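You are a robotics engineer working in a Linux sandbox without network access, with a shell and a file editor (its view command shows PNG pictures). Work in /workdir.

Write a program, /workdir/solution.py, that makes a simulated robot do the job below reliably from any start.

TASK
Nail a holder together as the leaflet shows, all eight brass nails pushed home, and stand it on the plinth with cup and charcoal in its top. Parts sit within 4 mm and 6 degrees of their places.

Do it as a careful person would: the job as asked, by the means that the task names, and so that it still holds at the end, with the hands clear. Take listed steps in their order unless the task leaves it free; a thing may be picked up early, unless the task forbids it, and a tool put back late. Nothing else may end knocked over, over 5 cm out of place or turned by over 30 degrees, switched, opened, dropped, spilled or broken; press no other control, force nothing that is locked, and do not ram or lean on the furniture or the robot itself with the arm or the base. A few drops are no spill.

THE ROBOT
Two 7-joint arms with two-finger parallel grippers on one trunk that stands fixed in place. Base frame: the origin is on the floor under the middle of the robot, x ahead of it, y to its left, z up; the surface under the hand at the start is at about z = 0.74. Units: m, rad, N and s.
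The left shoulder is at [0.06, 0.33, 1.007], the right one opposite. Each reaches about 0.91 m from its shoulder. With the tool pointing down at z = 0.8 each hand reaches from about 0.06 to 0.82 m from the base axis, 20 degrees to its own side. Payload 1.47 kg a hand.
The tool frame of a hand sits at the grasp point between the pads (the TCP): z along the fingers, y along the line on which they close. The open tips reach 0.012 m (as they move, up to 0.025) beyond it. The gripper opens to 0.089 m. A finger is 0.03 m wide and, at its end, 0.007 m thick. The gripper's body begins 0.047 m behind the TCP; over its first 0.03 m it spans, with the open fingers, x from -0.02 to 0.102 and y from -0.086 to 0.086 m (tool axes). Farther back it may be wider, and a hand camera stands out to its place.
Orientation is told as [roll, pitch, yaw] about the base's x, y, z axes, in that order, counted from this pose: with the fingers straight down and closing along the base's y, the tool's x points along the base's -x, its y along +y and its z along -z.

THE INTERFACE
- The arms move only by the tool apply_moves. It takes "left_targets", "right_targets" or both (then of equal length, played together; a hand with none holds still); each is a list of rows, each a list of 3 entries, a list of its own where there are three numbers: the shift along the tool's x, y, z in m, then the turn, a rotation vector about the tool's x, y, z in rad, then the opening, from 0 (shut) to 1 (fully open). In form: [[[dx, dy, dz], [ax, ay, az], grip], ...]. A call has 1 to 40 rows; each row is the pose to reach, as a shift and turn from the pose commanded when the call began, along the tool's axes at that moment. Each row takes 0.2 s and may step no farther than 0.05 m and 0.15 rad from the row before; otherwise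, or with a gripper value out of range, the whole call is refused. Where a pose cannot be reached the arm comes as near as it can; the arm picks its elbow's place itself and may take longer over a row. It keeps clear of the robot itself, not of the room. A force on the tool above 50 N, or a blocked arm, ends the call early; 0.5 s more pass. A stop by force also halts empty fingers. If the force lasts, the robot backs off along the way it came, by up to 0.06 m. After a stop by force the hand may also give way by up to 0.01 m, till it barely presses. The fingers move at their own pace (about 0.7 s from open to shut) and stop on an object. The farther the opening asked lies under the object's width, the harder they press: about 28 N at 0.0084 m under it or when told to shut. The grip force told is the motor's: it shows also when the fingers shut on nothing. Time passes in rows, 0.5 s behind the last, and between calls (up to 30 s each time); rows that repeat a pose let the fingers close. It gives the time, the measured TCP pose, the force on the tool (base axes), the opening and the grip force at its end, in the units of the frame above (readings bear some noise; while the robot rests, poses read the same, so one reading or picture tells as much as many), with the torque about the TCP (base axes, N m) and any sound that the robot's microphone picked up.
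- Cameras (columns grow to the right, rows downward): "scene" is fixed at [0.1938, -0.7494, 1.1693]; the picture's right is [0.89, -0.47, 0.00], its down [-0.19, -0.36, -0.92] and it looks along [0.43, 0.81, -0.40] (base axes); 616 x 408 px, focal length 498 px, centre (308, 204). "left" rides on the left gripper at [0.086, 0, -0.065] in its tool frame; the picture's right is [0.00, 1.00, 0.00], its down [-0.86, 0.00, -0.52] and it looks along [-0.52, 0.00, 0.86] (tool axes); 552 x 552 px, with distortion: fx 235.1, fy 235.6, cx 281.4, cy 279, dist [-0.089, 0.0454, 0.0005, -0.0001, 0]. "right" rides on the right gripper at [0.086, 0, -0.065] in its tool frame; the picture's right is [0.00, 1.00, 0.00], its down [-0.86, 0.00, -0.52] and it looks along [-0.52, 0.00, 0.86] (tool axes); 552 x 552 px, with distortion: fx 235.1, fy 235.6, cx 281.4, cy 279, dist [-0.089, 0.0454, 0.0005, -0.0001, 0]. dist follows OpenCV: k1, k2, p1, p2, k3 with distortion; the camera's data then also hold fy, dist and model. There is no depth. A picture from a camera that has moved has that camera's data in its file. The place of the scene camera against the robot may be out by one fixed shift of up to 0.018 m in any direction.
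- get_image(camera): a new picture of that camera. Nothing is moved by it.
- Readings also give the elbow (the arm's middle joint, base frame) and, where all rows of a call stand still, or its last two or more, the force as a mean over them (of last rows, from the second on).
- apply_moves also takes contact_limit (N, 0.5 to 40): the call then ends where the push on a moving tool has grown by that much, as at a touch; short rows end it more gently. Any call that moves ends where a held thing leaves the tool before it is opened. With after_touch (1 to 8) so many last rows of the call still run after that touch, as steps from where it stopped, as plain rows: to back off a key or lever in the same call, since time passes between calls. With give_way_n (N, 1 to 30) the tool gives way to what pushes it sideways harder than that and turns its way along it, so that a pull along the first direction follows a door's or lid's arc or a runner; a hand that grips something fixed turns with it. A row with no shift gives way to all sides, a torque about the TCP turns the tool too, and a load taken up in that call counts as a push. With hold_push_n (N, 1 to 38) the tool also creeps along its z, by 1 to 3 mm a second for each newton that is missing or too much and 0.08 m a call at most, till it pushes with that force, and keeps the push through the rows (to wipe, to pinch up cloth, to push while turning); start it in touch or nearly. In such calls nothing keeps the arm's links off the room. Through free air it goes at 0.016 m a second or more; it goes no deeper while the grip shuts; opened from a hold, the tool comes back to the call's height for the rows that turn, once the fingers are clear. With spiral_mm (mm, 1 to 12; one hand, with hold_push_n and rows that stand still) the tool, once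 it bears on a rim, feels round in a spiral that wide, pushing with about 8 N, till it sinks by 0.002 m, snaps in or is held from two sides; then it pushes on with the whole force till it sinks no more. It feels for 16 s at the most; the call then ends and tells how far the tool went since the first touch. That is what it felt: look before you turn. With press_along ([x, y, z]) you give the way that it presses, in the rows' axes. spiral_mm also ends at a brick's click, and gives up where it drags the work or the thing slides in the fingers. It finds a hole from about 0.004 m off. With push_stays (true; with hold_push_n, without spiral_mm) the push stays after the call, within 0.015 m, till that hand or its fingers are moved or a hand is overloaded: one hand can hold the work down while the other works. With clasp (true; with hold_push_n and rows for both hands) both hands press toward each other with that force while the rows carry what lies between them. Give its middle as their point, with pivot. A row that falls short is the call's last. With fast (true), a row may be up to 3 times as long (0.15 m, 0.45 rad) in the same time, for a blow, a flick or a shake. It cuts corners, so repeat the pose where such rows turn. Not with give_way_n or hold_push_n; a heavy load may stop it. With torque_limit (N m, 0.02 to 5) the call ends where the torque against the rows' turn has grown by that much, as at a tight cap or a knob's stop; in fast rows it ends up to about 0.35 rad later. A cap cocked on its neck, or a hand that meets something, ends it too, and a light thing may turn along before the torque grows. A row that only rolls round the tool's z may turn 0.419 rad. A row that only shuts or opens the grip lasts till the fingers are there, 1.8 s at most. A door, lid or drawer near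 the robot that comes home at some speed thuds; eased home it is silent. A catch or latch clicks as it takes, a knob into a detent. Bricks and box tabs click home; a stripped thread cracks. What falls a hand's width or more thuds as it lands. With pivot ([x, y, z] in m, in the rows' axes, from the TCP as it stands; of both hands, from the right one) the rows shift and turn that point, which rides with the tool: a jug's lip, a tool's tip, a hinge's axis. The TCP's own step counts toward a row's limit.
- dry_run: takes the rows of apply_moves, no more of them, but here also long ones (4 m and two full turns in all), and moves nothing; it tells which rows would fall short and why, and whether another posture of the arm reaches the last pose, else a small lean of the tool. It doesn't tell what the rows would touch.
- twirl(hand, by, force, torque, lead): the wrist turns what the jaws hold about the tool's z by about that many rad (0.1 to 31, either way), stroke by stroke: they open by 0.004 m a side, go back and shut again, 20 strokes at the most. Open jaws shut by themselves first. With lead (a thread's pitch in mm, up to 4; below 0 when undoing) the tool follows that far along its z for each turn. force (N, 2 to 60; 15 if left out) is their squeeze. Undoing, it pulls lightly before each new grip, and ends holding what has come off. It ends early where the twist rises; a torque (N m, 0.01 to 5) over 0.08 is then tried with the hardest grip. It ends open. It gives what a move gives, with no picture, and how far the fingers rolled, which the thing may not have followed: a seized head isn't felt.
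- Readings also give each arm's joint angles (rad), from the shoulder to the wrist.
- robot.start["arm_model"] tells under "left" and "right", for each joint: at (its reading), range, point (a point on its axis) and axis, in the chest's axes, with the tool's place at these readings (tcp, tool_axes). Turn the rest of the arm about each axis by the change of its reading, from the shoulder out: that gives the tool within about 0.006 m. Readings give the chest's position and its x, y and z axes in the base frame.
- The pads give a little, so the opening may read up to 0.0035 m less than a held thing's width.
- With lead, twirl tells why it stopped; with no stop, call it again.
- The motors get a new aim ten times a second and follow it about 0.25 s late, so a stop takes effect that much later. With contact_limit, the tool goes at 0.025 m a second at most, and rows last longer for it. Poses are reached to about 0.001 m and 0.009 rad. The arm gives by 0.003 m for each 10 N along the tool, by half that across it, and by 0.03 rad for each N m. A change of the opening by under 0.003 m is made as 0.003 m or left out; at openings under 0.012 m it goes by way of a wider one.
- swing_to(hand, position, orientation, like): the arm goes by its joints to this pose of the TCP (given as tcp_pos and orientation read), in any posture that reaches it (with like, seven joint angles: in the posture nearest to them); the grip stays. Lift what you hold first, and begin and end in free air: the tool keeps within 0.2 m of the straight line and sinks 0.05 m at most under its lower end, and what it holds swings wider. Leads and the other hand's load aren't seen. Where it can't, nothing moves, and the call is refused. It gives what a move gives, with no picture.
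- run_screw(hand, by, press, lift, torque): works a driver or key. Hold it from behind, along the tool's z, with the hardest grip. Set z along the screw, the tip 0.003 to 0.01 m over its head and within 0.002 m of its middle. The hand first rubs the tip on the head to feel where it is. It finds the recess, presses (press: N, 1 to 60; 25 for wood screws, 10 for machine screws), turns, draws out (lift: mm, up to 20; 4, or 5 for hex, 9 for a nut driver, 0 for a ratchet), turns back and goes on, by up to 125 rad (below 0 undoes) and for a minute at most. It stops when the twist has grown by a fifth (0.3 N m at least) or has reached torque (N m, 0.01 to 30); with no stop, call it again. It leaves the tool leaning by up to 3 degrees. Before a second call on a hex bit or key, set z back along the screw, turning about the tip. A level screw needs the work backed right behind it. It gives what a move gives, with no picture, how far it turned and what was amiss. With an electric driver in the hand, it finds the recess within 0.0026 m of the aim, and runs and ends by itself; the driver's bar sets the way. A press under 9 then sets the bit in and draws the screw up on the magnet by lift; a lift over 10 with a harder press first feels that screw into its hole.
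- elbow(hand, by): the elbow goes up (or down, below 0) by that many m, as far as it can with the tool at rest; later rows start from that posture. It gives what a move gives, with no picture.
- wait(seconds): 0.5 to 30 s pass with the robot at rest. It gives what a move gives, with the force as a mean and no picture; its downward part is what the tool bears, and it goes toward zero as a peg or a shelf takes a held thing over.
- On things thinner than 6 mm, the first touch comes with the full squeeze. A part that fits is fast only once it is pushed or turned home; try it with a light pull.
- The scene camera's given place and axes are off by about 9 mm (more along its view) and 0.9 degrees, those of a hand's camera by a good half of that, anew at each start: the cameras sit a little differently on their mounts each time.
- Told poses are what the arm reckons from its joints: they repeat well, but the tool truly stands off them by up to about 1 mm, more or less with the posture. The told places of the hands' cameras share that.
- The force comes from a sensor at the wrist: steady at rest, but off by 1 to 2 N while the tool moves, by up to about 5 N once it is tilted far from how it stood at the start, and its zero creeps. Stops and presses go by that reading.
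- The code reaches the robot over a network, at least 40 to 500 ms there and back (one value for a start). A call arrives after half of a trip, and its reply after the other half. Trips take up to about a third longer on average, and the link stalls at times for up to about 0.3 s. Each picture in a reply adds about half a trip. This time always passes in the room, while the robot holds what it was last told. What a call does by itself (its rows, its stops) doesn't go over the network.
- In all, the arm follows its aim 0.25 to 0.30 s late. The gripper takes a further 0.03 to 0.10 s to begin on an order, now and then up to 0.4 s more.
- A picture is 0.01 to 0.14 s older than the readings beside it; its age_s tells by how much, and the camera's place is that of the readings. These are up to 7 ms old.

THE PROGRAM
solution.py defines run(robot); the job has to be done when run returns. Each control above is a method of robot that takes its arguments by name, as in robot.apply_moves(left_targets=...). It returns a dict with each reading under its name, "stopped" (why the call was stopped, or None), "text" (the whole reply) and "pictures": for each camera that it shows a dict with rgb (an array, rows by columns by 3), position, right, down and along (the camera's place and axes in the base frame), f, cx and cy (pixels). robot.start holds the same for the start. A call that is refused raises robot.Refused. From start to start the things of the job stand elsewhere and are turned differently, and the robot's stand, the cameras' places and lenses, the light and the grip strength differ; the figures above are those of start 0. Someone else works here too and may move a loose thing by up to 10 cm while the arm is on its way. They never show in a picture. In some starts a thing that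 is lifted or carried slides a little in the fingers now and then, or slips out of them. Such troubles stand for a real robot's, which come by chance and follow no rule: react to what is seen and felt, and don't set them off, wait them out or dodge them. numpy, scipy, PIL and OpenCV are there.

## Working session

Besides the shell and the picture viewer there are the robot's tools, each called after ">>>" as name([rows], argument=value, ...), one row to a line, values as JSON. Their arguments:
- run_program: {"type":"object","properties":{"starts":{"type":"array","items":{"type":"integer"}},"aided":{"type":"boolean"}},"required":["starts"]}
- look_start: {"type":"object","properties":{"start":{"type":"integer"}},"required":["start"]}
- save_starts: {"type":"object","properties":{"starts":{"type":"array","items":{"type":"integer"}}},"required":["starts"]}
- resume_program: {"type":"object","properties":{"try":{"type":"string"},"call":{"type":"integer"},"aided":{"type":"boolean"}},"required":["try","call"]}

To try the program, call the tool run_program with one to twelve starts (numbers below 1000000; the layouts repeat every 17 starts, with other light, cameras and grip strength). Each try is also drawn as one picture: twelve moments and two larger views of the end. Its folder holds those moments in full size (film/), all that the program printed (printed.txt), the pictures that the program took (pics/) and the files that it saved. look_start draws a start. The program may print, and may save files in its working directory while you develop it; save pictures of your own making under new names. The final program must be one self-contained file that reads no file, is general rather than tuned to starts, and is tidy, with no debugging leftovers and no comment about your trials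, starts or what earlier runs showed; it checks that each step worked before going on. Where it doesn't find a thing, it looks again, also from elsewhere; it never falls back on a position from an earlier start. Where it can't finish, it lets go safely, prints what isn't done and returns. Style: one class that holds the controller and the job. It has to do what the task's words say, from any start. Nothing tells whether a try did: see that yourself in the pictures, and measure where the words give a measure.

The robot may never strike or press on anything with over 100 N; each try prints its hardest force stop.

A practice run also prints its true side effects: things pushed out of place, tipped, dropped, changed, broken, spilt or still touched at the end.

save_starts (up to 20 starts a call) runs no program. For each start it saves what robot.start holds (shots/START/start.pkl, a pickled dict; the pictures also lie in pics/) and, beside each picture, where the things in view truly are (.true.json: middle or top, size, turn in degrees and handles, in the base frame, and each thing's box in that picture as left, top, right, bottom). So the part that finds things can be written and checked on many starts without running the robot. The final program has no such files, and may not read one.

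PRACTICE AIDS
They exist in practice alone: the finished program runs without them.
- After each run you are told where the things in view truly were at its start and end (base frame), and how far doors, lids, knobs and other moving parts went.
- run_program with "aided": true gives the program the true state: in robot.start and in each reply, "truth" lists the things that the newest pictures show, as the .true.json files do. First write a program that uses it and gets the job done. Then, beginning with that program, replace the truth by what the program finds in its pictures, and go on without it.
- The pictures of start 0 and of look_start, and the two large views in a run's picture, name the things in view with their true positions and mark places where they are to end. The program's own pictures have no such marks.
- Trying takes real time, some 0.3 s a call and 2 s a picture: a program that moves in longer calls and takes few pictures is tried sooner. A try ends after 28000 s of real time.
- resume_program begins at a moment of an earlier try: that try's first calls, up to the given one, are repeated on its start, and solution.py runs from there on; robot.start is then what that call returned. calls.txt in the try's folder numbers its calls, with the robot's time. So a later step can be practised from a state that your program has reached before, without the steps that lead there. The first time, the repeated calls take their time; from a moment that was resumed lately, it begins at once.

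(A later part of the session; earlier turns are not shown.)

```bash
cd /workdir && cat src/c_parts.py src/d_view.py
```

```text
# The things, in mm. Panels, holder and bays have x toward the wide end, y across the holder and z up as they lie in the jig.

THICK = 7.5
FLARE, RISE = 0.083, 0.062
HOLE_X = 50


def half_width(x):
    return 41.6 + FLARE * x


def half_depth(x):
    return 28.2 + RISE * x


def slab(outline, low, high, fillings):
    top, bottom = ring([(x, y, high) for x, y in outline], 1), ring([(x, y, low) for x, y in outline], -1)
    faces = np.stack([top.faces[:, 0], np.roll(top.faces[:, 0], 1, 0)], 1)
    sharp = np.flatnonzero(dot(faces[:, 0], faces[:, 1]) < 0.9)
    uprights = SimpleNamespace(corners=np.vstack([top.corners, bottom.corners]), edges=np.c_[sharp, sharp + len(outline)],
                               faces=faces[sharp], solids=[])
    return union(top, bottom, uprights, *[filling(convex([(x, y, z) for x, y in part for z in (low, high)])) for part in fillings])


def panel_shape(end, half, horn, notch, narrow, wide):
    side = [(notch - end, -narrow), (-end, horn - half(-end)), (-end, -half(-end)),
            (end, -half(end)), (end, horn - half(end)), (end - notch, -wide)]
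    middle = [(x, s * half(x)) for x in (notch - end, end - notch) for s in (-1, 1)]
    return slab(side + [(x, -y) for x, y in side[::-1]], -THICK / 2, THICK / 2,
                [middle, side[1:5], [(x, -y) for x, y in side[1:5]]])


def jig_shape():
    def wall(x):
        return half_width(x) + 0.7

    parts = [ring([(-106, -149.4, 12), (88, -149.4, 12), (88, 149.4, 12), (-106, 149.4, 12)], 1),
             filling(box((-106, 88), (-149.4, 149.4), (0, 12)))]
    for y0, floor in ((75, 33.7), (-75, 21.4)):
        parts.append(convex([(x, y0 + s * (wall(x) + 10), z) for x in (-88, 88) for s in (-1, 1) for z in (12, floor - RISE * x)]))
        for s, (e, inner) in itertools.product((-1, 1), ((-1, 27.2), (1, 40.2))):
            def profile(x, thickness):
                low, top = floor - RISE * x, 97.4 + RISE * x
                return (0, low), (thickness, low), (thickness, top), (2.3, top), (0, top - 2.9)

            parts.append(convex([(x, y0 + s * (wall(x) + d), z) for x in (e * 63.6, e * 88) for d, z in profile(x, 10)]))
            parts.append(convex([(e * (80 + d), y0 + s * y, z) for y in (inner, wall(e * 80)) for d, z in profile(e * 84, 8)]))
    parts.append(convex([(x, 75 + s * (33.2 + FLARE * x - d), z - RISE * x) for x in (-48.9, 48.9) for s in (-1, 1)
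                         for d, z in ((0, 33.7), (0, 59.9), (2.9, 64.8))]))
    for e in (-1, 1):
        parts.append(convex([(e * x, 75 + s * wall(e * x), 33.7 - RISE * e * 80 + z) for s in (-1, 1)
                             for x, z in ((77, 0), (82.1, 0), (82.1, 13.4), (80, 13.4), (77, 7.6))]))
    return union(*parts)


def plinth_shape():
    half = [(46, -46), (46, -24.4), (39, -15.8), (39, 15.8), (46, 24.4), (46, 46)]
    base = slab(half + [(-x, -y) for x, y in half], 0, 17.5,
                [list(itertools.product(x, y)) for x, y in (((-39, 39), (-46, 46)), ((-46, 46), (24, 46)), ((-46, 46), (-46, -24)))])
    return union(base, convex([(a * (22 - d), b * (26 - d), z) for a in (-1, 1) for b in (-1, 1)
                               for d, z in ((0, 17.5), (0, 36.8), (2.7, 41.5))]))


def cup_shape():
    def rim(x, y, z):
        half = [(x, 4 - y), (x, y - 4), (x - 4, y), (4 - x, y)]
        return [(a, b, z) for a, b in half] + [(-a, -b, z) for a, b in half]

    top, foot = rim(28.2, 35.5, 40), rim(23.8, 30.4, 0)
    walls = [[(x * k, y * k, z) for x, y, z in (top[i], top[i - 1], foot[i], foot[i - 1]) for k in (0.975, 1)] for i in range(8)]
    return union(ring(top, 1), *[filling(convex(wall)) for wall in walls + [foot + rim(23.8, 30.4, 0.8)]],
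                 *[box((s * 28.2, s * 42), (-19, 19), (39.3, 40.1)) for s in (-1, 1)])


def circle(radius, count):
    return [(radius * np.cos(a), radius * np.sin(a)) for a in np.arange(count) * 2 * np.pi / count]


KEYHOLE = [(-18.3, 0), (-13.5, 9), (-7, 13.6), (-3, 11), (7.5, 13.5), (15, 11.5), (21, 6.3), (23.4, 0)]
FACE_PANEL = union(panel_shape(79, half_width, 6.4, 12.9, 15.5, 26.7),
                   ring([(x, y, THICK / 2) for x, y in KEYHOLE] + [(x, -y, THICK / 2) for x, y in KEYHOLE[-2:0:-1]], 1))
SIDE_PANEL = moved(panel_shape(75.7, half_depth, 4.8, 10, 9.7, 17.5), turn(x=90 * DEG))
JIG, PLINTH, CUP = jig_shape(), plinth_shape(), cup_shape()
CHARCOAL = slab(circle(16.7, 16), 0, 16, [circle(16.7, 16)])
NAIL_BLOCK = box((-40, 40), (-75, 75), (0, 13))
SLOTTED_BLOCK = box((-50, 50), (-42, 42), (0, 28))
RACK = box((-43, 43), (-110, 110), (0, 19.5))
LEAFLET = union(convex([(x, y, z) for y in (-211, 211) for x, z in ((0, 1), (148, 265), (151, 264), (3, 0))]),
                filling(convex([(x, y, z) for y in (-200, 200) for x, z in ((3, 0), (149, 262), (153, 262), (195, 0))])))

# The table top round the jig, which is screwed to it, and what borders on it: the wall and the next bench.
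TABLE_TOP = 0.74
TABLE = np.array([(-0.23, -0.52), (0.3, 0.46)])
BORDERS = union(box((295, 400), (-900, 900), (0, 900)), box((-300, 300), (550, 900), (0, 60)), box((-300, 300), (720, 900), (0, 280)))

# Places: the panels in the holder, the holder in the bays and on the plinth, the cup in the holder.
SIDE_PLACES = [shift(y=s * (half_width(0) - THICK / 2) * MM) @ turn(z=s * np.arctan(FLARE)) for s in (-1, 1)]
FACE_PLACE = shift(z=(half_depth(0) + THICK / 2) * MM) @ turn(y=-np.arctan(RISE))
OVER = turn(x=np.pi)
HOLES = np.array([(x, s * (half_width(x) - THICK / 2), THICK / 2) for x in (-HOLE_X, HOLE_X) for s in (-1, 1)]) * MM
BAY_A, BAY_B = shift(0, 75 * MM, 62 * MM), shift(0, -75 * MM, 62 * MM)
ON_PLINTH = shift(z=96.5 * MM) @ turn(y=-90 * DEG)
CUP_PLACE = turn(y=90 * DEG) @ shift(z=(66 - 39.3) * MM)
SIDES = union(*[moved(SIDE_PANEL, place) for place in SIDE_PLACES])
TROUGH = union(SIDES, moved(FACE_PANEL, FACE_PLACE))
HOLDER = union(TROUGH, moved(FACE_PANEL, OVER @ FACE_PLACE))

# How the loose things rest, above the table top.
SIDE_REST = shift(z=40.3 * MM) @ turn(y=-np.arctan(RISE))
FACE_REST = shift(z=23.6 * MM)

# The hands.
WIDE_OPEN = 0.0888
FOREARM = convex([(x, y, z) for x, y in circle(55, 8) for z in (-35, 380)])
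EYE = np.array([0.086, 0, -0.065])
SIGHT = unit(np.array([-0.3, 0, 1]))
AROUND = np.array([(x, y, 0) for x, y in circle(15 * MM, 6)])

# A nail as balls (x, y, z, radius), with its origin in the middle of the head and z toward the point.
NAIL_LENGTH, HEAD_RADIUS, HEAD_HALF = 20 * MM, 4.5 * MM, 2 * MM
NAIL_BALLS = np.array([(0, 0, z, min(1.05, 0.45 * (20 - z))) for z in np.linspace(2.5, 19, 18)] + [(0, 0, 0, 2.1)]
                      + [(x, y, 0.6, 1.5) for x, y in circle(3.15, 14)] + [(x, y, -0.1, 1.9) for x, y in circle(2.1, 7)]) * MM
NAIL = union(box((-4.5, 4.5), (-4.5, 4.5), (-2, 2)), box((-1, 1), (-1, 1), (2, 20)))
NAIL_REST = shift(z=HEAD_RADIUS) @ turn(y=90 * DEG)


# Pictures. A view holds a picture, its lens, the poses of tool and camera, and the solids of the other hand.

def project(view, points, camera=None):
    camera = view.camera if camera is None else camera
    local = (points - camera[:3, 3]) @ camera[:3, :3]
    depth = np.maximum(local[..., 2], 1e-4)
    x, y = np.clip(local[..., 0] / depth, -3, 3), np.clip(local[..., 1] / depth, -3, 3)
    k1, k2, p1, p2, k3 = view.dist
    r = np.minimum(x * x + y * y, view.widest)
    gain = 1 + r * (k1 + r * (k2 + r * k3))
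    bent = np.stack([x * gain + 2 * p1 * x * y + p2 * (r + 2 * x * x), y * gain + p1 * (r + 2 * y * y) + 2 * p2 * x * y], -1)
    return bent * view.focal + view.centre


def sample(image, pixels):
    flat = pixels.reshape(len(pixels), -1, 2).astype(np.float32)
    return cv2.remap(image, flat, None, cv2.INTER_LINEAR).reshape(pixels.shape[:-1] + image.shape[2:])


def free_of_hand(view, margin):
    """The pixels that the hand itself doesn't cover."""
    free = np.zeros(view.rgb.shape[:2], np.float32)
    free[4:-4, 4:-4] = 1
    grid = np.stack(np.meshgrid(np.arange(0, free.shape[1], 4), np.arange(0, free.shape[0], 4)), -1) + 1.5
    eye = view.camera[:3, 3]
    covered = hidden(eye, eye + 0.3 * rays_of(view, grid), solids_at(hand_shape(view.width, margin), view.tool))
    covered = cv2.resize(covered.reshape(grid.shape[:2]).astype(np.float32), free.shape[::-1])
    return free * (covered < 0.3)


def rays_of(view, pixels):
    lens = np.array([[view.focal[0], 0, view.centre[0]], [0, view.focal[1], view.centre[1]], [0, 0, 1]])
    flat = cv2.undistortPointsIter(np.reshape(pixels, (-1, 1, 2)).astype(float), lens, view.dist, None, None, (3, 20, 1e-4))
    return unit(np.c_[flat[:, 0], np.ones(len(flat))] @ view.camera[:3, :3].T)


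def in_sight(view, points, solids=()):
    if not len(points):
        return np.zeros(0, bool)
    seen = sample(view.free, project(view, points)) > 0.99
    seen[seen] = ~hidden(view.camera[:3, 3], points[seen], list(solids) + view.partner)
    return seen


def visible_edges(view, samples, pose, solids):
    points = carry(pose, samples.points)
    facing = dot(samples.faces @ pose[:3, :3].T, unit(view.camera[:3, 3] - points)[:, None])
    index = np.flatnonzero(facing.max(1) > 0.12)
    return index[in_sight(view, points[index], solids)]


def find_edges(view, points, along, reach):
    """For points on model edges: the nearby picture edge, the direction across it, and its strength from 0 to 1."""
    pixels = project(view, points)
    tangent = unit(project(view, points + along * MM) - pixels)
    across = tangent[:, ::-1] * [1, -1]
    steps = np.arange(-reach - 1, reach + 1.1, 0.5)
    line = pixels[:, None] + steps[:, None] * across[:, None]
    profile = sum(sample(view.tone, line + k * tangent[:, None]) for k in (-1.5, -0.5, 0.5, 1.5)) / 4
    slope = norm(profile[:, 2:] - profile[:, :-2])
    before, here, after, steps = slope[:, :-2], slope[:, 1:-1], slope[:, 2:], steps[2:-2]
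    merit = np.sqrt(here) * (here >= before) * (here > after) * np.exp(-(steps / reach) ** 2)
    rows, best = np.arange(len(pixels)), merit.argmax(1)
    before, here, after = before[rows, best], here[rows, best], after[rows, best]
    offset = steps[best] + np.clip(0.25 * (after - before) / np.maximum(2 * here - before - after, 1e-6), -0.25, 0.25)
    strength = np.clip((here - 0.015) / 0.06, 0, 1) * (merit[rows, best] > 0)
    return pixels + offset[:, None] * across, across, strength


def solve(misfit, weights, spread, tolerance, start):
    """Robust least squares for small changes that are expected within their spread."""
    change = start.copy()
    base = misfit(change)
    slopes = np.stack([(misfit(change + step) - base) / 1e-5 for step in 1e-5 * np.eye(len(change))], 1)
    prior = np.diag(1 / np.square(spread))
    for _ in range(6):
        trust = weights / (1 + ((base + slopes @ (change - start)) / tolerance) ** 2) ** 2
        change = start - np.linalg.solve(slopes.T @ (slopes * trust[:, None]) + prior, slopes.T @ (base * trust) + prior @ start)
    return change


def nudge(change):
    return shift(*change[:3]) @ turn(*change[3:6])


def nudged(pose, change, frame=None):
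    """A pose shifted along a frame's axes and turned about them; without one, the base axes at the pose's own origin."""
    frame = shift(*pose[:3, 3]) if frame is None else frame
    return frame @ nudge(change) @ inverse(frame) @ pose


def told_camera(picture):
    told = np.eye(4)
    told[:3, :3] = Rotation.from_matrix(np.transpose([picture["right"], picture["down"], picture["along"]])).as_matrix()
    return placed(told, picture["position"])


def make_view(picture, mount, correction, width, margin):
    rgb = np.asarray(picture["rgb"], np.float32)
    told = told_camera(picture)
    view = SimpleNamespace(rgb=rgb, tone=cv2.GaussianBlur(np.sqrt(rgb + 8) / 5, (0, 0), 0.6), width=width, partner=[],
                           told=told, camera=told @ correction, tool=told @ inverse(mount),
                           dist=np.array(picture.get("dist", np.zeros(5)), float),
                           focal=np.array([picture["f"], picture.get("fy", picture["f"])]),
                           centre=np.array([picture["cx"], picture["cy"]]) - 0.5)
    view.widest = 1.3 * np.sum((view.centre / view.focal) ** 2)
    view.free = free_of_hand(view, margin)
    return view


def fit_pose(views, shape, pose, spread, around=(), reaches=(5, 3, 2, 1.5), frame=None, calibrate=False):
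    """Lays a shape's edges on those in the views.

    The spread says how far the pose may move and turn in the frame. Gives the pose, the share
    of the edges that agree, and (when calibrating) what is to be added to the cameras' poses.
    """
    samples = edge_samples(shape, 2 * MM)
    spread = np.maximum(np.r_[spread, [5 * MM] * 3 + [0.01] * 3] if calibrate else spread, 1e-7) * 0.3
    change, agreement = np.zeros(len(spread)), 0.0

    def camera(view, c):
        return view.camera @ nudge(c[6:]) if calibrate else view.camera

    def misfit(c):
        points = carry(nudged(pose, c, frame), samples.points)
        return np.concatenate([dot(project(v, points[i], camera(v, c)) - at, across) for v, i, at, across, _ in found])

    for reach in reaches:
        now, found = nudged(pose, change, frame), []
        for view in views:
            trial = SimpleNamespace(**{**vars(view), "camera": camera(view, change)})
            index = visible_edges(trial, samples, now, solids_at(shape, now) + list(around))
            if len(index):
                found.append((view, index) + find_edges(trial, carry(now, samples.points[index]),
                                                        samples.along[index] @ now[:3, :3].T, reach))
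        if sum(len(f[1]) for f in found) < 20:
            return pose, 0.0, np.eye(4)
        strength = np.concatenate([f[4] for f in found])
        change = solve(misfit, strength, spread, 0.6 * reach, change)
        agreement = np.mean(strength * np.exp(-misfit(change) ** 2))
    return nudged(pose, change, frame), agreement, nudge(change[6:]) if calibrate else np.eye(4)


def ground_grid(low, high, cell):
    return np.stack(np.meshgrid(np.arange(low[0], high[0], cell), np.arange(low[1], high[1], cell)), -1)


def at_height(grid, z):
    return np.concatenate([grid, np.full(grid.shape[:-1] + (1,), z)], -1)


def grain_at(views, grid, z):
    """How the pictures' edges run on a level plane: doubled directions, at most 1 long."""
    total, count = np.zeros(grid.shape, np.float32), np.zeros(grid.shape[:2], np.float32)
    for view in views:
        pixels = project(view, at_height(grid, z))
        plan = cv2.GaussianBlur(sample(view.tone, pixels), (0, 0), 0.7)
        gx, gy = cv2.Sobel(plan, -1, 1, 0) / 8, cv2.Sobel(plan, -1, 0, 1) / 8
        xx, yy, xy = dot(gx, gx), dot(gy, gy), dot(gx, gy)
        weight = cv2.erode(sample(view.free, pixels), np.ones((5, 5))) / (1 + (norm(at_height(grid, z) - view.camera[:3, 3]) / 0.4) ** 4)
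        total += np.dstack([xx - yy, 2 * xy]) * (weight / (xx + yy + 0.002))[..., None]
        count += weight
    return total / (count[..., None] + 0.05)


def search(views, shape, rest, low, high, yaws, count, cell=2.5 * MM):
    """The likeliest poses of a shape that lies as in rest, anywhere between two corners and at any of the yaws."""
    lying = moved(shape, rest)
    samples = edge_samples(lying, 2 * cell)
    upper = (samples.faces[:, :, 2].max(1) > 0.45) & ~hidden(np.array([0, 0, 50.0]), samples.points, lying.solids)
    points, along = samples.points[upper], samples.along[upper]
    size = int(norm(points[:, :2]).max() / cell) + 2
    grid = ground_grid(np.asarray(low[:2]) - size * cell, np.asarray(high[:2]) + size * cell, cell)
    levels = np.round(points[:, 2] / (1.6 * cell))
    grain = {level: grain_at(views, grid, points[levels == level, 2].mean()).transpose(2, 0, 1).copy() for level in set(levels)}
    rows, columns = grid.shape[0] - 2 * size, grid.shape[1] - 2 * size
    scores = np.zeros((len(yaws), rows, columns), np.float32)
    for score, yaw in zip(scores, yaws):
        cells = np.round(carry(turn(z=yaw), points)[:, :2] / cell).astype(int) + size
        for (i, j), level, angle in zip(cells, levels, 2 * (np.arctan2(along[:, 1], along[:, 0]) + yaw)):
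            window = grain[level][:, j:j + rows, i:i + columns]
            score -= cv2.addWeighted(window[0], np.cos(angle), window[1], np.sin(angle), 0)
    poses = []
    for _ in range(count):
        k, j, i = np.unravel_index(scores.argmax(), scores.shape)
        poses.append((scores[k, j, i] / len(points), shift(*grid[j + size, i + size]) @ turn(z=yaws[k]) @ rest))
        scores[abs(wrap(yaws - yaws[k])) < 0.5, max(j - 6, 0):j + 7, max(i - 6, 0):i + 7] = -np.inf
    return poses


def jig_in(view, guess, far, yaws):
    """The jig's pose as one view shows it, and how well it agrees."""
    found = [hit for up in np.arange(-18, 19, 6) * MM
             for hit in search([view], JIG, shift(z=guess[2, 3] + up), guess[:3, 3] - far, guess[:3, 3] + far,
                               heading(guess) + yaws, 1, 3 * MM)]
    fits = [fit_pose([view], JIG, pose, [0.02] * 3 + [0.03] * 3, reaches=(7, 5, 4, 3, 2, 1.5))[:2]
            for _, pose in sorted(found, key=lambda hit: -hit[0])[:3]]
    return max(fits, key=lambda fit: fit[1])


def calibrated(views, jig):
    """From one hand's views at several yaws: the jig's pose, their agreement, and how the camera sits off its told pose."""
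    fits = [(view,) + jig_in(view, jig, 0.036, np.arange(-2, 3) * DEG) for view in views]
    fits = [(view.told, inverse(view.camera) @ pose) for view, pose, agreement in fits if agreement > 0.8 * max(f[2] for f in fits)]
    corners = JIG.corners[::8]

    def misfit(c):
        return np.ravel([carry(told @ nudge(c[6:]) @ seen, corners) - carry(nudged(jig, c), corners) for told, seen in fits]) / MM

    change = np.zeros(12)
    for tolerance in (20, 2):
        change = solve(misfit, 0.1, np.r_[0.02, 0.02, 1e-6, 1e-6, 1e-6, 0.03, [8 * MM] * 3, [0.01] * 3], tolerance, change)
    for view in views:
        view.camera = view.told @ nudge(change[6:])
    jig, agreement, more = fit_pose(views, JIG, nudged(jig, change), [0.01, 0.01, 0, 0, 0, 0.02], calibrate=True)
    return jig, agreement, nudge(change[6:]) @ more
```

```bash
cd /workdir && cat src/e_nail.py src/e_ways.py
```

```text
# Nails in pictures.

def yellowness(tone):
    return (tone[..., 1] - tone[..., 2]) / (tone[..., 1] + 0.3)


def brass_spots(views, solids, low, high, z):
    """Places at a height where the pictures agree on something small and yellow, the plainest first."""
    cell = 1.5 * MM
    points = at_height(ground_grid(low, high, cell), z)
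    maps, spots = [], []
    for view in views:
        yellow = cv2.morphologyEx(cv2.GaussianBlur(yellowness(view.tone), (0, 0), 0.8), cv2.MORPH_TOPHAT, np.ones((17, 17)))
        maps.append(cv2.dilate(yellow, np.ones((3, 3))))
        plan = cv2.GaussianBlur(sample(yellow * view.free, project(view, points)), (0, 0), 1.5)
        peaks = points[(plan > 0.05) & (plan == cv2.dilate(plan, np.ones((13, 13)))) & (norm(points - view.camera[:3, 3]) < 0.45)]
        spots.append(peaks[in_sight(view, peaks, solids)])
    spots = np.vstack(spots)
    if not len(spots):
        return []
    weights = np.array([in_sight(view, spots, solids) / (1 + (norm(spots - view.camera[:3, 3]) / 0.35) ** 6) for view in views])
    values = np.array([sample(yellow, project(view, spots)) for view, yellow in zip(views, maps)])
    plain = ((weights * np.sqrt(values)).sum(0) / (weights.sum(0) + 0.1)) ** 2
    found = []
    for i in np.argsort(-plain):
        if plain[i] > 0.03 and all(norm(spots[i] - spot) > 12 * MM for _, spot in found):
            found.append((plain[i], spots[i]))
    return found


def patch_of(view, points, radius, solids=()):
    """The rays and colours of the pixels that look at the space round some points, past the hands and clear of the solids."""
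    eye, centre = view.camera[:3, 3], points.mean(0)
    distance = norm(centre - eye)
    if unit(centre - eye) @ view.camera[:3, 2] < 0.55:
        return None
    half = int(2 * (radius + norm(points - centre).max()) / distance * view.focal[0]) + 2
    pixels = (ground_grid((-half, -half), (half, half), 1) + project(view, centre).round()).reshape(-1, 2).astype(int)
    pixels = pixels[((pixels >= 0) & (pixels < view.free.shape[::-1])).all(1)]
    if len(pixels) < 100:
        return None
    rays = rays_of(view, pixels)
    depths = rays @ (points - eye).T
    misses = dot(points - eye, points - eye) - depths ** 2
    ends = eye + rays * np.take_along_axis(depths, misses.argmin(1)[:, None], 1)
    keep = misses.min(1) < radius ** 2
    keep[keep] = ~(hidden(eye, ends[keep], view.partner + solids_at(hand_shape(view.width), view.tool))
                   | hidden(eye, (ends + radius * rays)[keep], solids))
    if keep.sum() < 100:
        return None
    colours = view.tone[pixels[keep, 1], pixels[keep, 0]]
    return SimpleNamespace(eye=eye, rays=rays[keep], blur=0.4 * distance / view.focal[0], yellow=yellowness(colours),
                           colours=np.linalg.qr(colours - colours.mean(0))[0])


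def nail_cover(patch, pose, blur):
    """How much of each pixel a nail covers, scaled to mean 0 and length 1."""
    balls = carry(pose, NAIL_BALLS[:, :3]) - patch.eye
    outside = (np.sqrt(np.maximum(dot(balls, balls) - (patch.rays @ balls.T) ** 2, 0)) - NAIL_BALLS[:, 3]).min(1)
    cover = -np.tanh(outside / (2 * np.hypot(patch.blur, blur)))
    return unit(cover - cover.mean())


def likeness(patches, pose, blur=0.0):
    """How well yellow pixels and a nail at the pose go together, up to 1."""
    return np.average([nail_cover(p, pose, blur) @ unit(p.yellow - p.yellow.mean()) for p in patches],
                      weights=[len(p.rays) for p in patches])


def fit_nail(patches, guesses, spread, frame=None):
    """Lays a nail on the patches, from the best of the guesses. Gives its pose and its likeness."""
    patches = [patch for patch in patches if patch]
    if not patches:
        return guesses[0], 0.0
    pose, change = max(guesses, key=lambda guess: likeness(patches, guess, 0.6 * MM)), np.zeros(6)

    def misfit(c):
        covers = [nail_cover(p, nudged(pose, c, frame), blur) for p in patches]
        return np.concatenate([(cover - p.colours @ (cover @ p.colours)) * len(cover) ** 0.5 for p, cover in zip(patches, covers)])

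    for blur in np.array([1, 1, 0.6, 0.6, 0.3, 0.3, 0, 0, 0, 0]) * MM:
        change = solve(misfit, 0.1, np.maximum(spread, 1e-7), 10, change)
    pose = nudged(pose, change, frame)
    return pose, likeness(patches, pose)


def lying_nail(views, spot, solids):
    """The pose and the likeness of a nail that lies at a spot."""
    patches = [patch_of(view, spot[None], 26 * MM, grown(solids, 2 * MM)) for view in views if in_sight(view, spot[None], solids)[0]]
    guesses = [shift(*spot) @ turn(z=yaw) @ turn(y=90 * DEG) @ shift(z=-along)
               for yaw in np.arange(0, 360, 12) * DEG for along in (0, 3 * MM, 8 * MM)]
    return fit_nail(sorted(filter(None, patches), key=lambda patch: patch.blur)[:3], guesses, [0.01, 0.01, 0, 0, 0, 0.5])


def hole_in(view, mouth):
    """Where a view shows a hole on the surface of a mouth's pose, and how dark it is."""
    grid = at_height(ground_grid((-8 * MM, -8 * MM), (8 * MM, 8 * MM), 0.1 * MM), 0)
    light = sample(view.tone, project(view, carry(mouth, grid)))[..., :2].mean(-1)
    dark = cv2.morphologyEx(light, cv2.MORPH_BLACKHAT, cv2.getStructuringElement(cv2.MORPH_ELLIPSE, (47, 47)))
    dark = np.where(norm(grid) < 4 * MM, cv2.GaussianBlur(dark, (0, 0), 7), 0)
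    return carry(mouth, grid.reshape(-1, 3)[dark.argmax()]), dark.max() / light.max()


# Ways to hold the things. A grip has the tool's pose in the thing's frame, the width held and the opening to come with.

def grips_at(frame, width, opening, leans=(0,), cost=0.0, strain=3.0):
    """Grips whose finger tips go as deep as a frame's origin, along its z, and close along its y."""
    grips = []
    for lean, half_turn in itertools.product(np.array(leans) * DEG, (0, np.pi)):
        back = (11 * abs(np.sin(lean)) - 4 * (1 - np.cos(lean))) * MM
        tool = frame @ shift(z=-back) @ turn(y=lean) @ turn(z=half_turn) @ shift(z=-tip_reach(width * MM))
        grips.append(SimpleNamespace(tool=tool, width=width * MM, opening=min(opening * MM, WIDE_OPEN), cost=cost + strain * abs(lean)))
    return grips


def both_ways(*angles):
    return [0] + [side * angle for angle in angles for side in (-1, 1)]


def at_mm(x=0.0, y=0.0, z=0.0):
    return shift(x * MM, y * MM, z * MM)


def edge_grips(place, depth):
    """On the faces of a side panel, over its upper edge."""
    return [grip for x in (0, -20, -35) for grip in
            grips_at(place @ at_mm(x, 0, half_depth(x) - depth) @ DOWN, THICK, 24, both_ways(10, 20, 30), -x / 25)]


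def face_panel_grips():
    return [grip for side in (np.eye(4), OVER) for grip in
            grips_at(side @ at_mm(-24, 0, 1.2 - THICK / 2) @ DOWN, 2 * half_width(-9), 89, both_ways(5, 10), strain=12)]


def body_grips(place):
    """Across the holder, from over a keyhole panel."""
    return grips_at(place @ at_mm(-26, 0, half_depth(-26) + THICK - 26) @ DOWN, 2 * half_width(-11), 89, both_ways(10, 20, 30))


def rim_grips():
    """On a wall of the holder, from its wide end."""
    walls = SIDE_PLACES + [side @ FACE_PLACE @ turn(x=90 * DEG) for side in (np.eye(4), OVER)]
    return [grip for wall in walls for grip in grips_at(wall @ at_mm(40) @ turn(y=-90 * DEG), THICK, 22, both_ways(10, 20, 30))]


def cup_grips():
    return (grips_at(at_mm(z=34) @ DOWN, 71, 86, both_ways(8, 16), 1) +
            grips_at(at_mm(z=32) @ turn(z=90 * DEG) @ DOWN, 84, 89, both_ways(8, 16)))


def deep_cup_grips():
    return grips_at(at_mm(z=20) @ DOWN, 71, 86, both_ways(15, 30, 45))


def charcoal_grips(*leans):
    return grips_at(at_mm(z=6) @ DOWN, 33.4, 38, both_ways(*leans))


def nail_grips():
    """On the shank of a lying nail with the head standing out, and on the head from behind."""
    grips = []
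    for roll in np.array(both_ways(5, 10)) * DEG:
        frame = turn(z=roll) @ at_mm(3.7 - 11 * abs(roll), 0, 22.5) @ turn(y=90 * DEG)
        grips += grips_at(frame, 2, 8, (-5, 0, 5, 10), 8 * abs(roll), 6)
    for lean in both_ways(8, 16, 24):
        grips += grips_at(turn(z=90 * DEG) @ at_mm(z=3.5 + 11 * abs(np.sin(lean * DEG))), 9, 16, [lean], strain=6)
    return grips


def rough_nail_grip(yaw, aside, lean, roll):
    """On the head of a lying nail from any side, or from end to end. Angles are in degrees, aside is in mm."""
    balls = carry(turn(x=-yaw * DEG), NAIL_BALLS[:, :3]) / MM
    between = abs(balls[:, 2] + aside) < 18
    low, high = (balls[:, 1] - NAIL_BALLS[:, 3] / MM)[between].min(), (balls[:, 1] + NAIL_BALLS[:, 3] / MM)[between].max()
    opening = high - low + 4
    lift = (opening / 2 + 7) * abs(roll * DEG)
    frame = turn(x=yaw * DEG) @ at_mm(3.7 - lift, (low + high) / 2) @ turn(z=roll * DEG) @ turn(y=90 * DEG) @ at_mm(aside)
    too_high = 11 * abs(np.sin(lean * DEG)) - aside * np.tan(lean * DEG) + (opening + 5) * abs(roll * DEG)
    off_corner = max(abs(aside) - 11 * np.cos(lean * DEG) + 2, 0)
    askew = np.interp(abs((yaw + 90) % 180 - 90), (0, 20, 45, 70, 90), (0, 0.5, 3, 3, 1.5))
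    return grips_at(frame, 4, opening, [lean], askew + (too_high / 2.5) ** 4 + (off_corner / 3) ** 2)[0]


def kind_of(shape, rests=(np.eye(4),), period=360, grips=(), rough=()):
    """A kind of thing: how it may rest, after how many degrees it looks the same, its grips, and those that only serve to shift it."""
    return SimpleNamespace(shape=shape, rests=rests, yaws=np.arange(0, period, 4) * DEG, grips=grips, rough=rough or grips,
                           twins=[turn(z=yaw * DEG) for yaw in range(0, 180, period)])


KINDS = {
    "leaflet": kind_of(LEAFLET),
    "nail block": kind_of(NAIL_BLOCK, period=180),
    "plinth": kind_of(PLINTH, period=180),
    "cup": kind_of(CUP, period=180, grips=cup_grips(), rough=cup_grips() + deep_cup_grips()),
    "charcoal": kind_of(CHARCOAL, period=15, grips=charcoal_grips(8, 16), rough=charcoal_grips(15, 30, 45)),
    "side panel": kind_of(SIDE_PANEL, [SIDE_REST], grips=edge_grips(np.eye(4), 19)),
    "keyhole panel": kind_of(FACE_PANEL, [FACE_REST], grips=face_panel_grips()),
    "nail": kind_of(NAIL, [NAIL_REST], grips=nail_grips()),
    "trough": kind_of(TROUGH, grips=body_grips(np.eye(4)) + [g for place in SIDE_PLACES for g in edge_grips(place @ OVER, 25)]),
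    "holder": kind_of(HOLDER, grips=body_grips(np.eye(4)) + body_grips(OVER) + rim_grips()),
}

# How far a fit may move a pose along and about the base axes, or for a held thing the tool's axes.
LYING = [0.01, 0.01, 0.001, 0.002, 0.002, 0.1]
LOOSE = [0.01, 0.01, 0.01, 0.1, 0.1, 0.1]
PINCHED = [0.01, 0, 0.01, 0, 0.1, 0]
SPANNED = [0.01, 0.0002, 0.01, 0.002, 0.1, 0.1]
SLIGHT = [0.001, 0.001, 0.001, 0.002, 0.002, 0.004]

# The first looks over the table: hand, place from the jig's middle, distance and yaw.
SURVEY = [(RIGHT, -0.1, -0.33, 0.25, 0), (RIGHT, 0.11, -0.36, 0.25, 180), (RIGHT, 0, -0.3, 0.25, 90),
          (LEFT, -0.1, 0.02, 0.26, 0), (LEFT, 0, 0, 0.25, 90), (LEFT, -0.04, 0.04, 0.25, 180), (LEFT, 0, 0.05, 0.25, 270),
          (LEFT, -0.04, 0.3, 0.27, 270), (LEFT, -0.04, 0.33, 0.29, 180),
          (RIGHT, -0.04, -0.15, 0.25, 90), (RIGHT, -0.11, -0.08, 0.25, 180), (RIGHT, -0.11, -0.12, 0.25, 290)]
```

```bash
cd /workdir && cat src/f_job.py
```

```text
class Trouble(Exception):
    """A step didn't work."""


def thing(name, shape, pose):
    return SimpleNamespace(name=name, shape=shape, pose=pose, size=norm(shape.corners).max(), lost=False,
                           kind=KINDS.get(name.rstrip(" 0123456789")))


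def hand_at(pose, width):
    return thing("hand", whole_hand(int(round(width / MM))), pose)


def solids_of(items):
    return [planes for item in items for planes in solids_at(item.shape, item.pose)]


def gaps(points, items):
    """How far points are from the things, up to 0.1 m."""
    out = np.full(points.shape[:-1], 0.1)
    for item in items:
        near = norm(points - item.pose[:3, 3]) < item.size + 0.1
        if near.any():
            out[near] = np.minimum(out[near], gap_to(carry(inverse(item.pose), points[near]), item.shape.solids))
    return out


def clearance(poses, width, items, load=None):
    """The room to spare between the things and a hand with its load, at each of the poses."""
    points, room = hand_probes(int(round(width / MM)))
    if load:
        outline = np.vstack([load.shape.corners, edge_samples(load.shape, 15 * MM).points])
        points, room = np.vstack([points, carry(load.pose, outline)]), np.r_[room, np.zeros(len(outline))]
    return (gaps(np.array([carry(pose, points) for pose in poses]), items) - room).min(1)


def squeeze(room):
    """The cost of having little room."""
    return np.interp(room / MM, (-100, 0, 1.5, 5), (200, 7, 2, 0))


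def cheapest(options, judge):
    """Of (cost, option) pairs, the best once the judge's cost is added: (cost, option, the judge's finding)."""
    best = np.inf, None, None
    for cost, option in sorted(options, key=lambda pair: pair[0]):
        if cost + 0.15 >= best[0]:
            break
        more, finding = judge(option)
        if cost + more < best[0]:
            best = cost + more, option, finding
    return best


def apart(a, b):
    """The distance and the angle between two poses."""
    return norm(a[:3, 3] - b[:3, 3]), norm(rotvec(inverse(a) @ b))


def close(a, b, distance, angle):
    return np.less(apart(a, b), (distance, angle)).all()


class Job:
    """The controller of the two arms, and the job that they do."""

    def __init__(self, robot):
        self.robot = robot
        self.readings = dict(robot.start)
        chest = shift(*self.readings["chest position"])
        chest[:3, :3] = Rotation.from_matrix(np.transpose(self.readings["chest axes"])).as_matrix()
        self.arm = {hand: arm_from(self.readings["arm_model"][hand], chest) for hand in OTHER}
        self.aim = {hand: self.measured(hand) for hand in OTHER}
        self.opening = {hand: WIDE_OPEN for hand in OTHER}
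        self.mounts = {hand: [] for hand in OTHER}
        self.correction = {hand: None for hand in OTHER}
        self.load = {hand: None for hand in OTHER}
        self.things = {}
        self.nails_seen = 0
        self.chance = np.random.default_rng(0)
        self.note("table", box((-2000, 2000), (-2000, 2000), (-500, 0)), shift(z=TABLE_TOP))

    # Readings

    def measured(self, hand):
        pose = np.eye(4)
        pose[:3, :3] = Rotation.from_euler("xyz", self.readings[hand + "_orientation"]).as_matrix()
        return placed(pose @ DOWN, self.readings[hand + "_tcp_pos"])

    def joints(self, hand):
        return np.array(self.readings[hand + "_joint angles"])

    def width(self, hand):
        return self.readings[hand + "_width"]

    def force(self, hand):
        return np.array(self.readings[hand + "_force"])

    # What is where

    def note(self, name, shape, pose):
        self.things[name] = thing(name, shape, pose)
        return self.things[name]

    def others(self, *names):
        return [item for name, item in self.things.items() if name not in names and not item.lost]

    def loose_nails(self):
        return [item for item in self.others() if item.shape is NAIL]

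    def bulk(self, hand, pose=None):
        """A hand, its load and its forearm as things, where they are or at another pose."""
        posture = self.joints(hand) if pose is None else self.plan(hand, [pose])[1]
        pose, load = self.aim[hand] if pose is None else pose, self.load[hand]
        items = [hand_at(pose, self.width(hand))] + ([thing(load.name, load.shape, pose @ load.pose)] if load else [])
        if posture is not None:
            _, (elbow,), (wrist,) = forward(self.arm[hand], posture)
            items.append(thing("forearm", FOREARM, placed(turn_between([0, 0, 1], unit(elbow - wrist)), wrist)))
        return items

    def obstacles(self, hand):
        return self.others() + self.bulk(OTHER[hand])

    def room(self, hand, poses):
        return clearance(poses, self.width(hand), self.obstacles(hand), self.load[hand])

    # Planning

    def awkwardness(self, hand, postures):
        """A cost of postures: near joint limits, stretched, twisted, with a low elbow or with the arm near something."""
        arm = self.arm[hand]
        _, elbow, wrist = forward(arm, postures)
        spare = np.minimum(postures - arm.range[:, 0], arm.range[:, 1] - postures)
        stretch = norm(wrist - arm.point[0])
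        room = gaps(np.stack([elbow * part + wrist * (1 - part) for part in (0, 0.4, 1)], 1), self.others()).min(1)
        cost = (12 * (np.maximum(0.5 - spare, 0) ** 2).sum(1) + 0.3 * postures[:, 2] ** 2 + 0.15 * postures[:, 4] ** 2
                + 40 * np.maximum(stretch - longest(arm) + 0.03, 0) + 60 * np.maximum(0.37 - stretch, 0) ** 2
                + 0.7 * np.minimum(postures[:, 5], 0) ** 2 + 10 * np.maximum(arm.point[0, 2] + 0.08 - elbow[:, 2], 0))
        return np.where((spare.min(1) > 0.1) & (stretch < longest(arm) - 4 * MM) & (stretch > 0.19) & (room > 0.065), cost, np.inf)

    def plan(self, hand, poses, near=None, haste=0.03):
        """The cost of going through poses that lie close together, and the posture to begin with."""
        later, later_cost = None, None
        for pose in poses[::-1]:
            postures = postures_for(self.arm[hand], pose, 360)
            cost = self.awkwardness(hand, postures) if len(postures) else np.zeros(0)
            postures, cost = postures[cost < np.inf], cost[cost < np.inf] / len(poses)
            if not len(postures):
                return np.inf, None
            if later is not None:
                jump = cdist(postures, later, "sqeuclidean")
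                cost = cost + np.where(jump < 2.5, 0.5 * jump + later_cost, np.inf).min(1)
            later, later_cost = postures, cost
        later_cost = later_cost + haste * ((later - (self.joints(hand) if near is None else near)) ** 2).sum(1)
        return later_cost.min(), later[later_cost.argmin()]

    def swing_is_clear(self, hand, start, end):
        parts = np.linspace(0, 1, 7 + int(5 * abs(end - start).max()))
        poses, _, wrists = forward(self.arm[hand], start + parts[:, None] * (end - start))
        room = np.minimum(self.room(hand, poses), gaps(wrists, self.obstacles(hand)) - 0.06)
        way = np.r_[0, np.cumsum(norm(np.diff(poses[:, :3, 3], axis=0)))] + 0.03 * parts * abs(end - start).max()
        needed = np.minimum(np.minimum(room[0] + 0.15 * way, room[-1] + 0.15 * (way[-1] - way)) - 3 * MM, 15 * MM)
        return (room >= needed).all()

    def routes(self, hand, goal):
        """Lists of postures that lead clear of everything to the goal, the short ones first."""
        arm, start = self.arm[hand], self.joints(hand)
        if self.swing_is_clear(hand, start, goal):
            yield [goal]

        def raised(posture, up, back):
            pose = forward(arm, posture)[0][0]
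            cost, found = self.plan(hand, [shift(*(unit(arm.point[0, :2] - pose[:2, 3]) * back), up) @ pose], posture, 2)
            return found if cost < np.inf else None

        for ends in ([(start + goal) / 2], [start], [goal], [start, goal], [start, (start + goal) / 2, goal]):
            for up, back in ((0.05, 0), (0.06, 0.04), (0.12, 0.04), (0.12, 0.12), (0.2, 0.1), (0.22, 0.22)):
                stops = [raised(posture, up, back) for posture in ends] + [goal]
                if all(q is not None for q in stops) and all(self.swing_is_clear(hand, a, b) for a, b in zip([start] + stops, stops)):
                    yield stops

    def above(self, hand, pose, least):
        """The lowest pose over a pose where the hand and its load are in free air."""
        poses = [shift(z=rise) @ pose for rise in np.arange(least, 0.16, 0.01)]
        free = clearance(poses, self.width(hand), self.others(), self.load[hand]) > 14 * MM
        return poses[free.argmax() if free.any() else -1]

    # Moving

    def swing(self, hand, pose, posture):
        angles = Rotation.from_matrix((pose @ DOWN)[:3, :3]).as_euler("xyz")
        self.readings.update(self.robot.swing_to(hand=hand, position=pose[:3, 3].tolist(),
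                                                 orientation=angles.tolist(), like=posture.tolist()))
        self.aim[hand] = pose
        self.trace("swing", hand)  #dev
        if self.readings["stopped"] or not close(self.measured(hand), pose, 5 * MM, 0.05):
            self.aim[hand] = self.measured(hand)
            self.check_hold(hand)
            raise Trouble(f"the {hand} arm was stopped on its way")
        self.check_hold(hand)

    def travel(self, hand, pose, *onward):
        """Takes a hand through free air to a pose, in a posture that also suits the poses onward."""
        cost, posture = self.plan(hand, [pose, *onward])
        if cost == np.inf:
            raise Trouble(f"a pose is out of the {hand} arm's reach")
        for _ in range(3):
            before = self.joints(hand)
            for route in itertools.islice(self.routes(hand, posture), 6):
                try:
                    for stop in route[:-1]:
                        self.swing(hand, forward(self.arm[hand], stop)[0][0], stop)
                    return self.swing(hand, pose, posture)
                except self.robot.Refused:
                    self.log("REFUSED", sys.exc_info()[1])  #dev
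                    if abs(self.joints(hand) - before).max() > 0.05:
                        break
            else:
                break
        raise Trouble(f"the {hand} arm finds no free way")

    def move(self, hand, pose, creep=0.0, step=1.2 * MM, **options):
        """Moves a hand straight to a pose, the last stretch in short steps. Tells whether nothing stopped it."""
        start = self.aim[hand]
        change = inverse(start) @ pose
        way, angle = change[:3, 3], rotvec(change)
        slow = min(1.0, creep / max(norm(way), 1e-6))
        brisk = int(np.ceil((1 - slow) * max(norm(angle) / 0.1, norm(way) / 0.02, 0.5)))
        parts = np.r_[np.linspace(0, 1 - slow, brisk + 1)[1:],
                      np.linspace(1 - slow, 1, min(int(np.ceil(slow * max(norm(way) / step, norm(angle) / 0.03, 0.5))), 40 - brisk) + 1)[1:]]
        rows = [[(way * part).tolist(), (angle * part).tolist(), self.opening[hand] / WIDE_OPEN] for part in parts]
        self.readings.update(self.robot.apply_moves(**{hand + "_targets": rows}, **options))
        self.aim[hand] = pose
        self.trace("move", hand)  #dev
        arrived = not self.readings["stopped"] and close(self.measured(hand), pose, 15 * MM, 0.1)
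        if not arrived:
            got = np.clip((inverse(start) @ self.measured(hand))[:3, 3] @ way / max(way @ way, 1e-12), 0, 1)
            on_line = start @ nudge(got * np.r_[way, angle])
            self.aim[hand] = on_line if close(on_line, self.measured(hand), 3 * MM, 0.03) else self.measured(hand)
        self.check_hold(hand)
        return arrived

    def set_fingers(self, hand, width):
        width = float(np.clip(width, 0, WIDE_OPEN))
        if width != self.opening[hand]:
            self.opening[hand] = width
            self.move(hand, self.aim[hand])
        return self.width(hand)

    def check_hold(self, hand):
        load = self.load[hand]
        if load and self.width(hand) < load.width / 2:
            self.load[hand] = None
            self.note(load.name, load.shape, self.aim[hand] @ load.pose).lost = True
            raise Trouble(f"the {load.name} slipped out of the {hand} hand")

    # Seeing

    def picture(self, hand):
        picture = self.robot.get_image(camera=hand)["pictures"][hand]
        self.mounts[hand].append(inverse(self.measured(hand)) @ told_camera(picture))
        mount = np.mean(self.mounts[hand], 0)
        mount[:3, :3] = Rotation.from_matrix(mount[:3, :3]).as_matrix()
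        known = self.correction[hand] is not None
        view = make_view(picture, mount, self.correction[hand] if known else np.eye(4), self.width(hand), (2.5 if known else 8) * MM)
        view.partner = solids_of([hand_at(self.measured(OTHER[hand]), self.width(OTHER[hand]))])
        self.keep(hand, picture, view)  #dev
        return view

    def face(self, hand, point, distance, direction, turns, avoid=(), stay=False):
        """Takes a hand's camera to where it sees a point along a direction, with the tool in one of the (cost, turn) pairs."""
        def fault(pose):
            ray = point - carry(pose, EYE)
            return 15 * abs(norm(ray) - distance) + norm((unit(ray) - direction) * (1.4, 1.4, 5)) ** 2 + 12 * (1 - unit(ray) @ pose[:3, :3] @ SIGHT)

        def judge(pose):
            if clearance([pose], self.width(hand), avoid)[0] < 22 * MM or self.room(hand, [pose])[0] < 12 * MM:
                return np.inf, None
            return self.plan(hand, [pose])[0] + 3 * hidden(carry(pose, EYE), point + AROUND, screens).mean(), None

        screens = [planes for planes in solids_of(self.others() + list(avoid)) if gap_to(point[None], [planes])[0] > 6 * MM]
        options = [(-0.8, self.aim[hand])] if stay else []
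        for (cost, pose), farther in itertools.product(turns, (0, 0.025, 0.05, 0.09, 0.16)):
            options.append((cost, placed(pose, point - pose[:3, :3] @ (SIGHT * (distance + farther) + EYE))))
        cost, pose, _ = cheapest([(cost + fault(pose), pose) for cost, pose in options], judge)
        if cost == np.inf:
            raise Trouble(f"the {hand} hand can't look there")
        if pose is not self.aim[hand]:
            self.travel(hand, pose)

    def look(self, hand, point, distance, yaw):
        """Takes a picture of a point from above, with the hand turned as near to the yaw as it can be."""
        x, y = unit(point[:2] - self.arm[hand].point[0, :2])
        turns = [(0.5 * lean + abs(wrap(angle)), turn(y * lean, -x * lean) @ turn(z=yaw + angle) @ DOWN)
                 for angle in np.arange(0, 360, 30) * DEG for lean in np.arange(0, 61, 12) * DEG]
        self.face(hand, point, distance, [0, 0, -1], turns)
        return self.picture(hand)

    def watch(self, hand, point, distance, *partner_poses):
        """Stands a hand by on its own side, with its camera on the point where its partner is going to work."""
        side = np.sign(self.arm[hand].point[0, 1])
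        turns = [(0, turn(z=side * azimuth * DEG) @ turn(y=lean * DEG) @ turn(z=yaw * DEG) @ DOWN)
                 for azimuth in (75, 95, 115, 140) for lean in (20, 35, 50, 65) for yaw in range(0, 360, 45)]
        avoid = [item for pose in partner_poses for item in self.bulk(OTHER[hand], pose)]
        self.set_fingers(hand, WIDE_OPEN)
        self.face(hand, point, distance, unit(np.array([0.1, -side, -0.5])), turns, avoid, stay=True)

    def make_way(self, hand, *partner_poses):
        """Takes a hand to its own side, if it is near where its partner is going to work."""
        def in_the_way(pose=None):
            room = clearance([self.aim[hand] if pose is None else pose], self.width(hand), avoid, self.load[hand])[0]
            return min(room, clearance(partner_poses, WIDE_OPEN, self.bulk(hand, pose)).min()) < 0.06

        avoid = [item for pose in partner_poses for item in self.bulk(OTHER[hand], pose)]
        if in_the_way():
            side = np.sign(self.arm[hand].point[0, 1])
            options = [(4 * y, shift(x, side * y, TABLE_TOP + z) @ turn(z=yaw * DEG) @ DOWN) for yaw in range(0, 360, 45)
                       for x, y, z in ((0.42, 0.17, 0.22), (0.42, 0.3, 0.22), (0.4, 0.45, 0.25), (0.33, 0.58, 0.27))]
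            cost, pose, _ = cheapest(options, lambda pose: (
                np.inf if in_the_way(pose) or self.room(hand, [pose])[0] < 0.02 else self.plan(hand, [pose], haste=0.2)[0], None))
            if cost < np.inf:
                self.travel(hand, pose)
```

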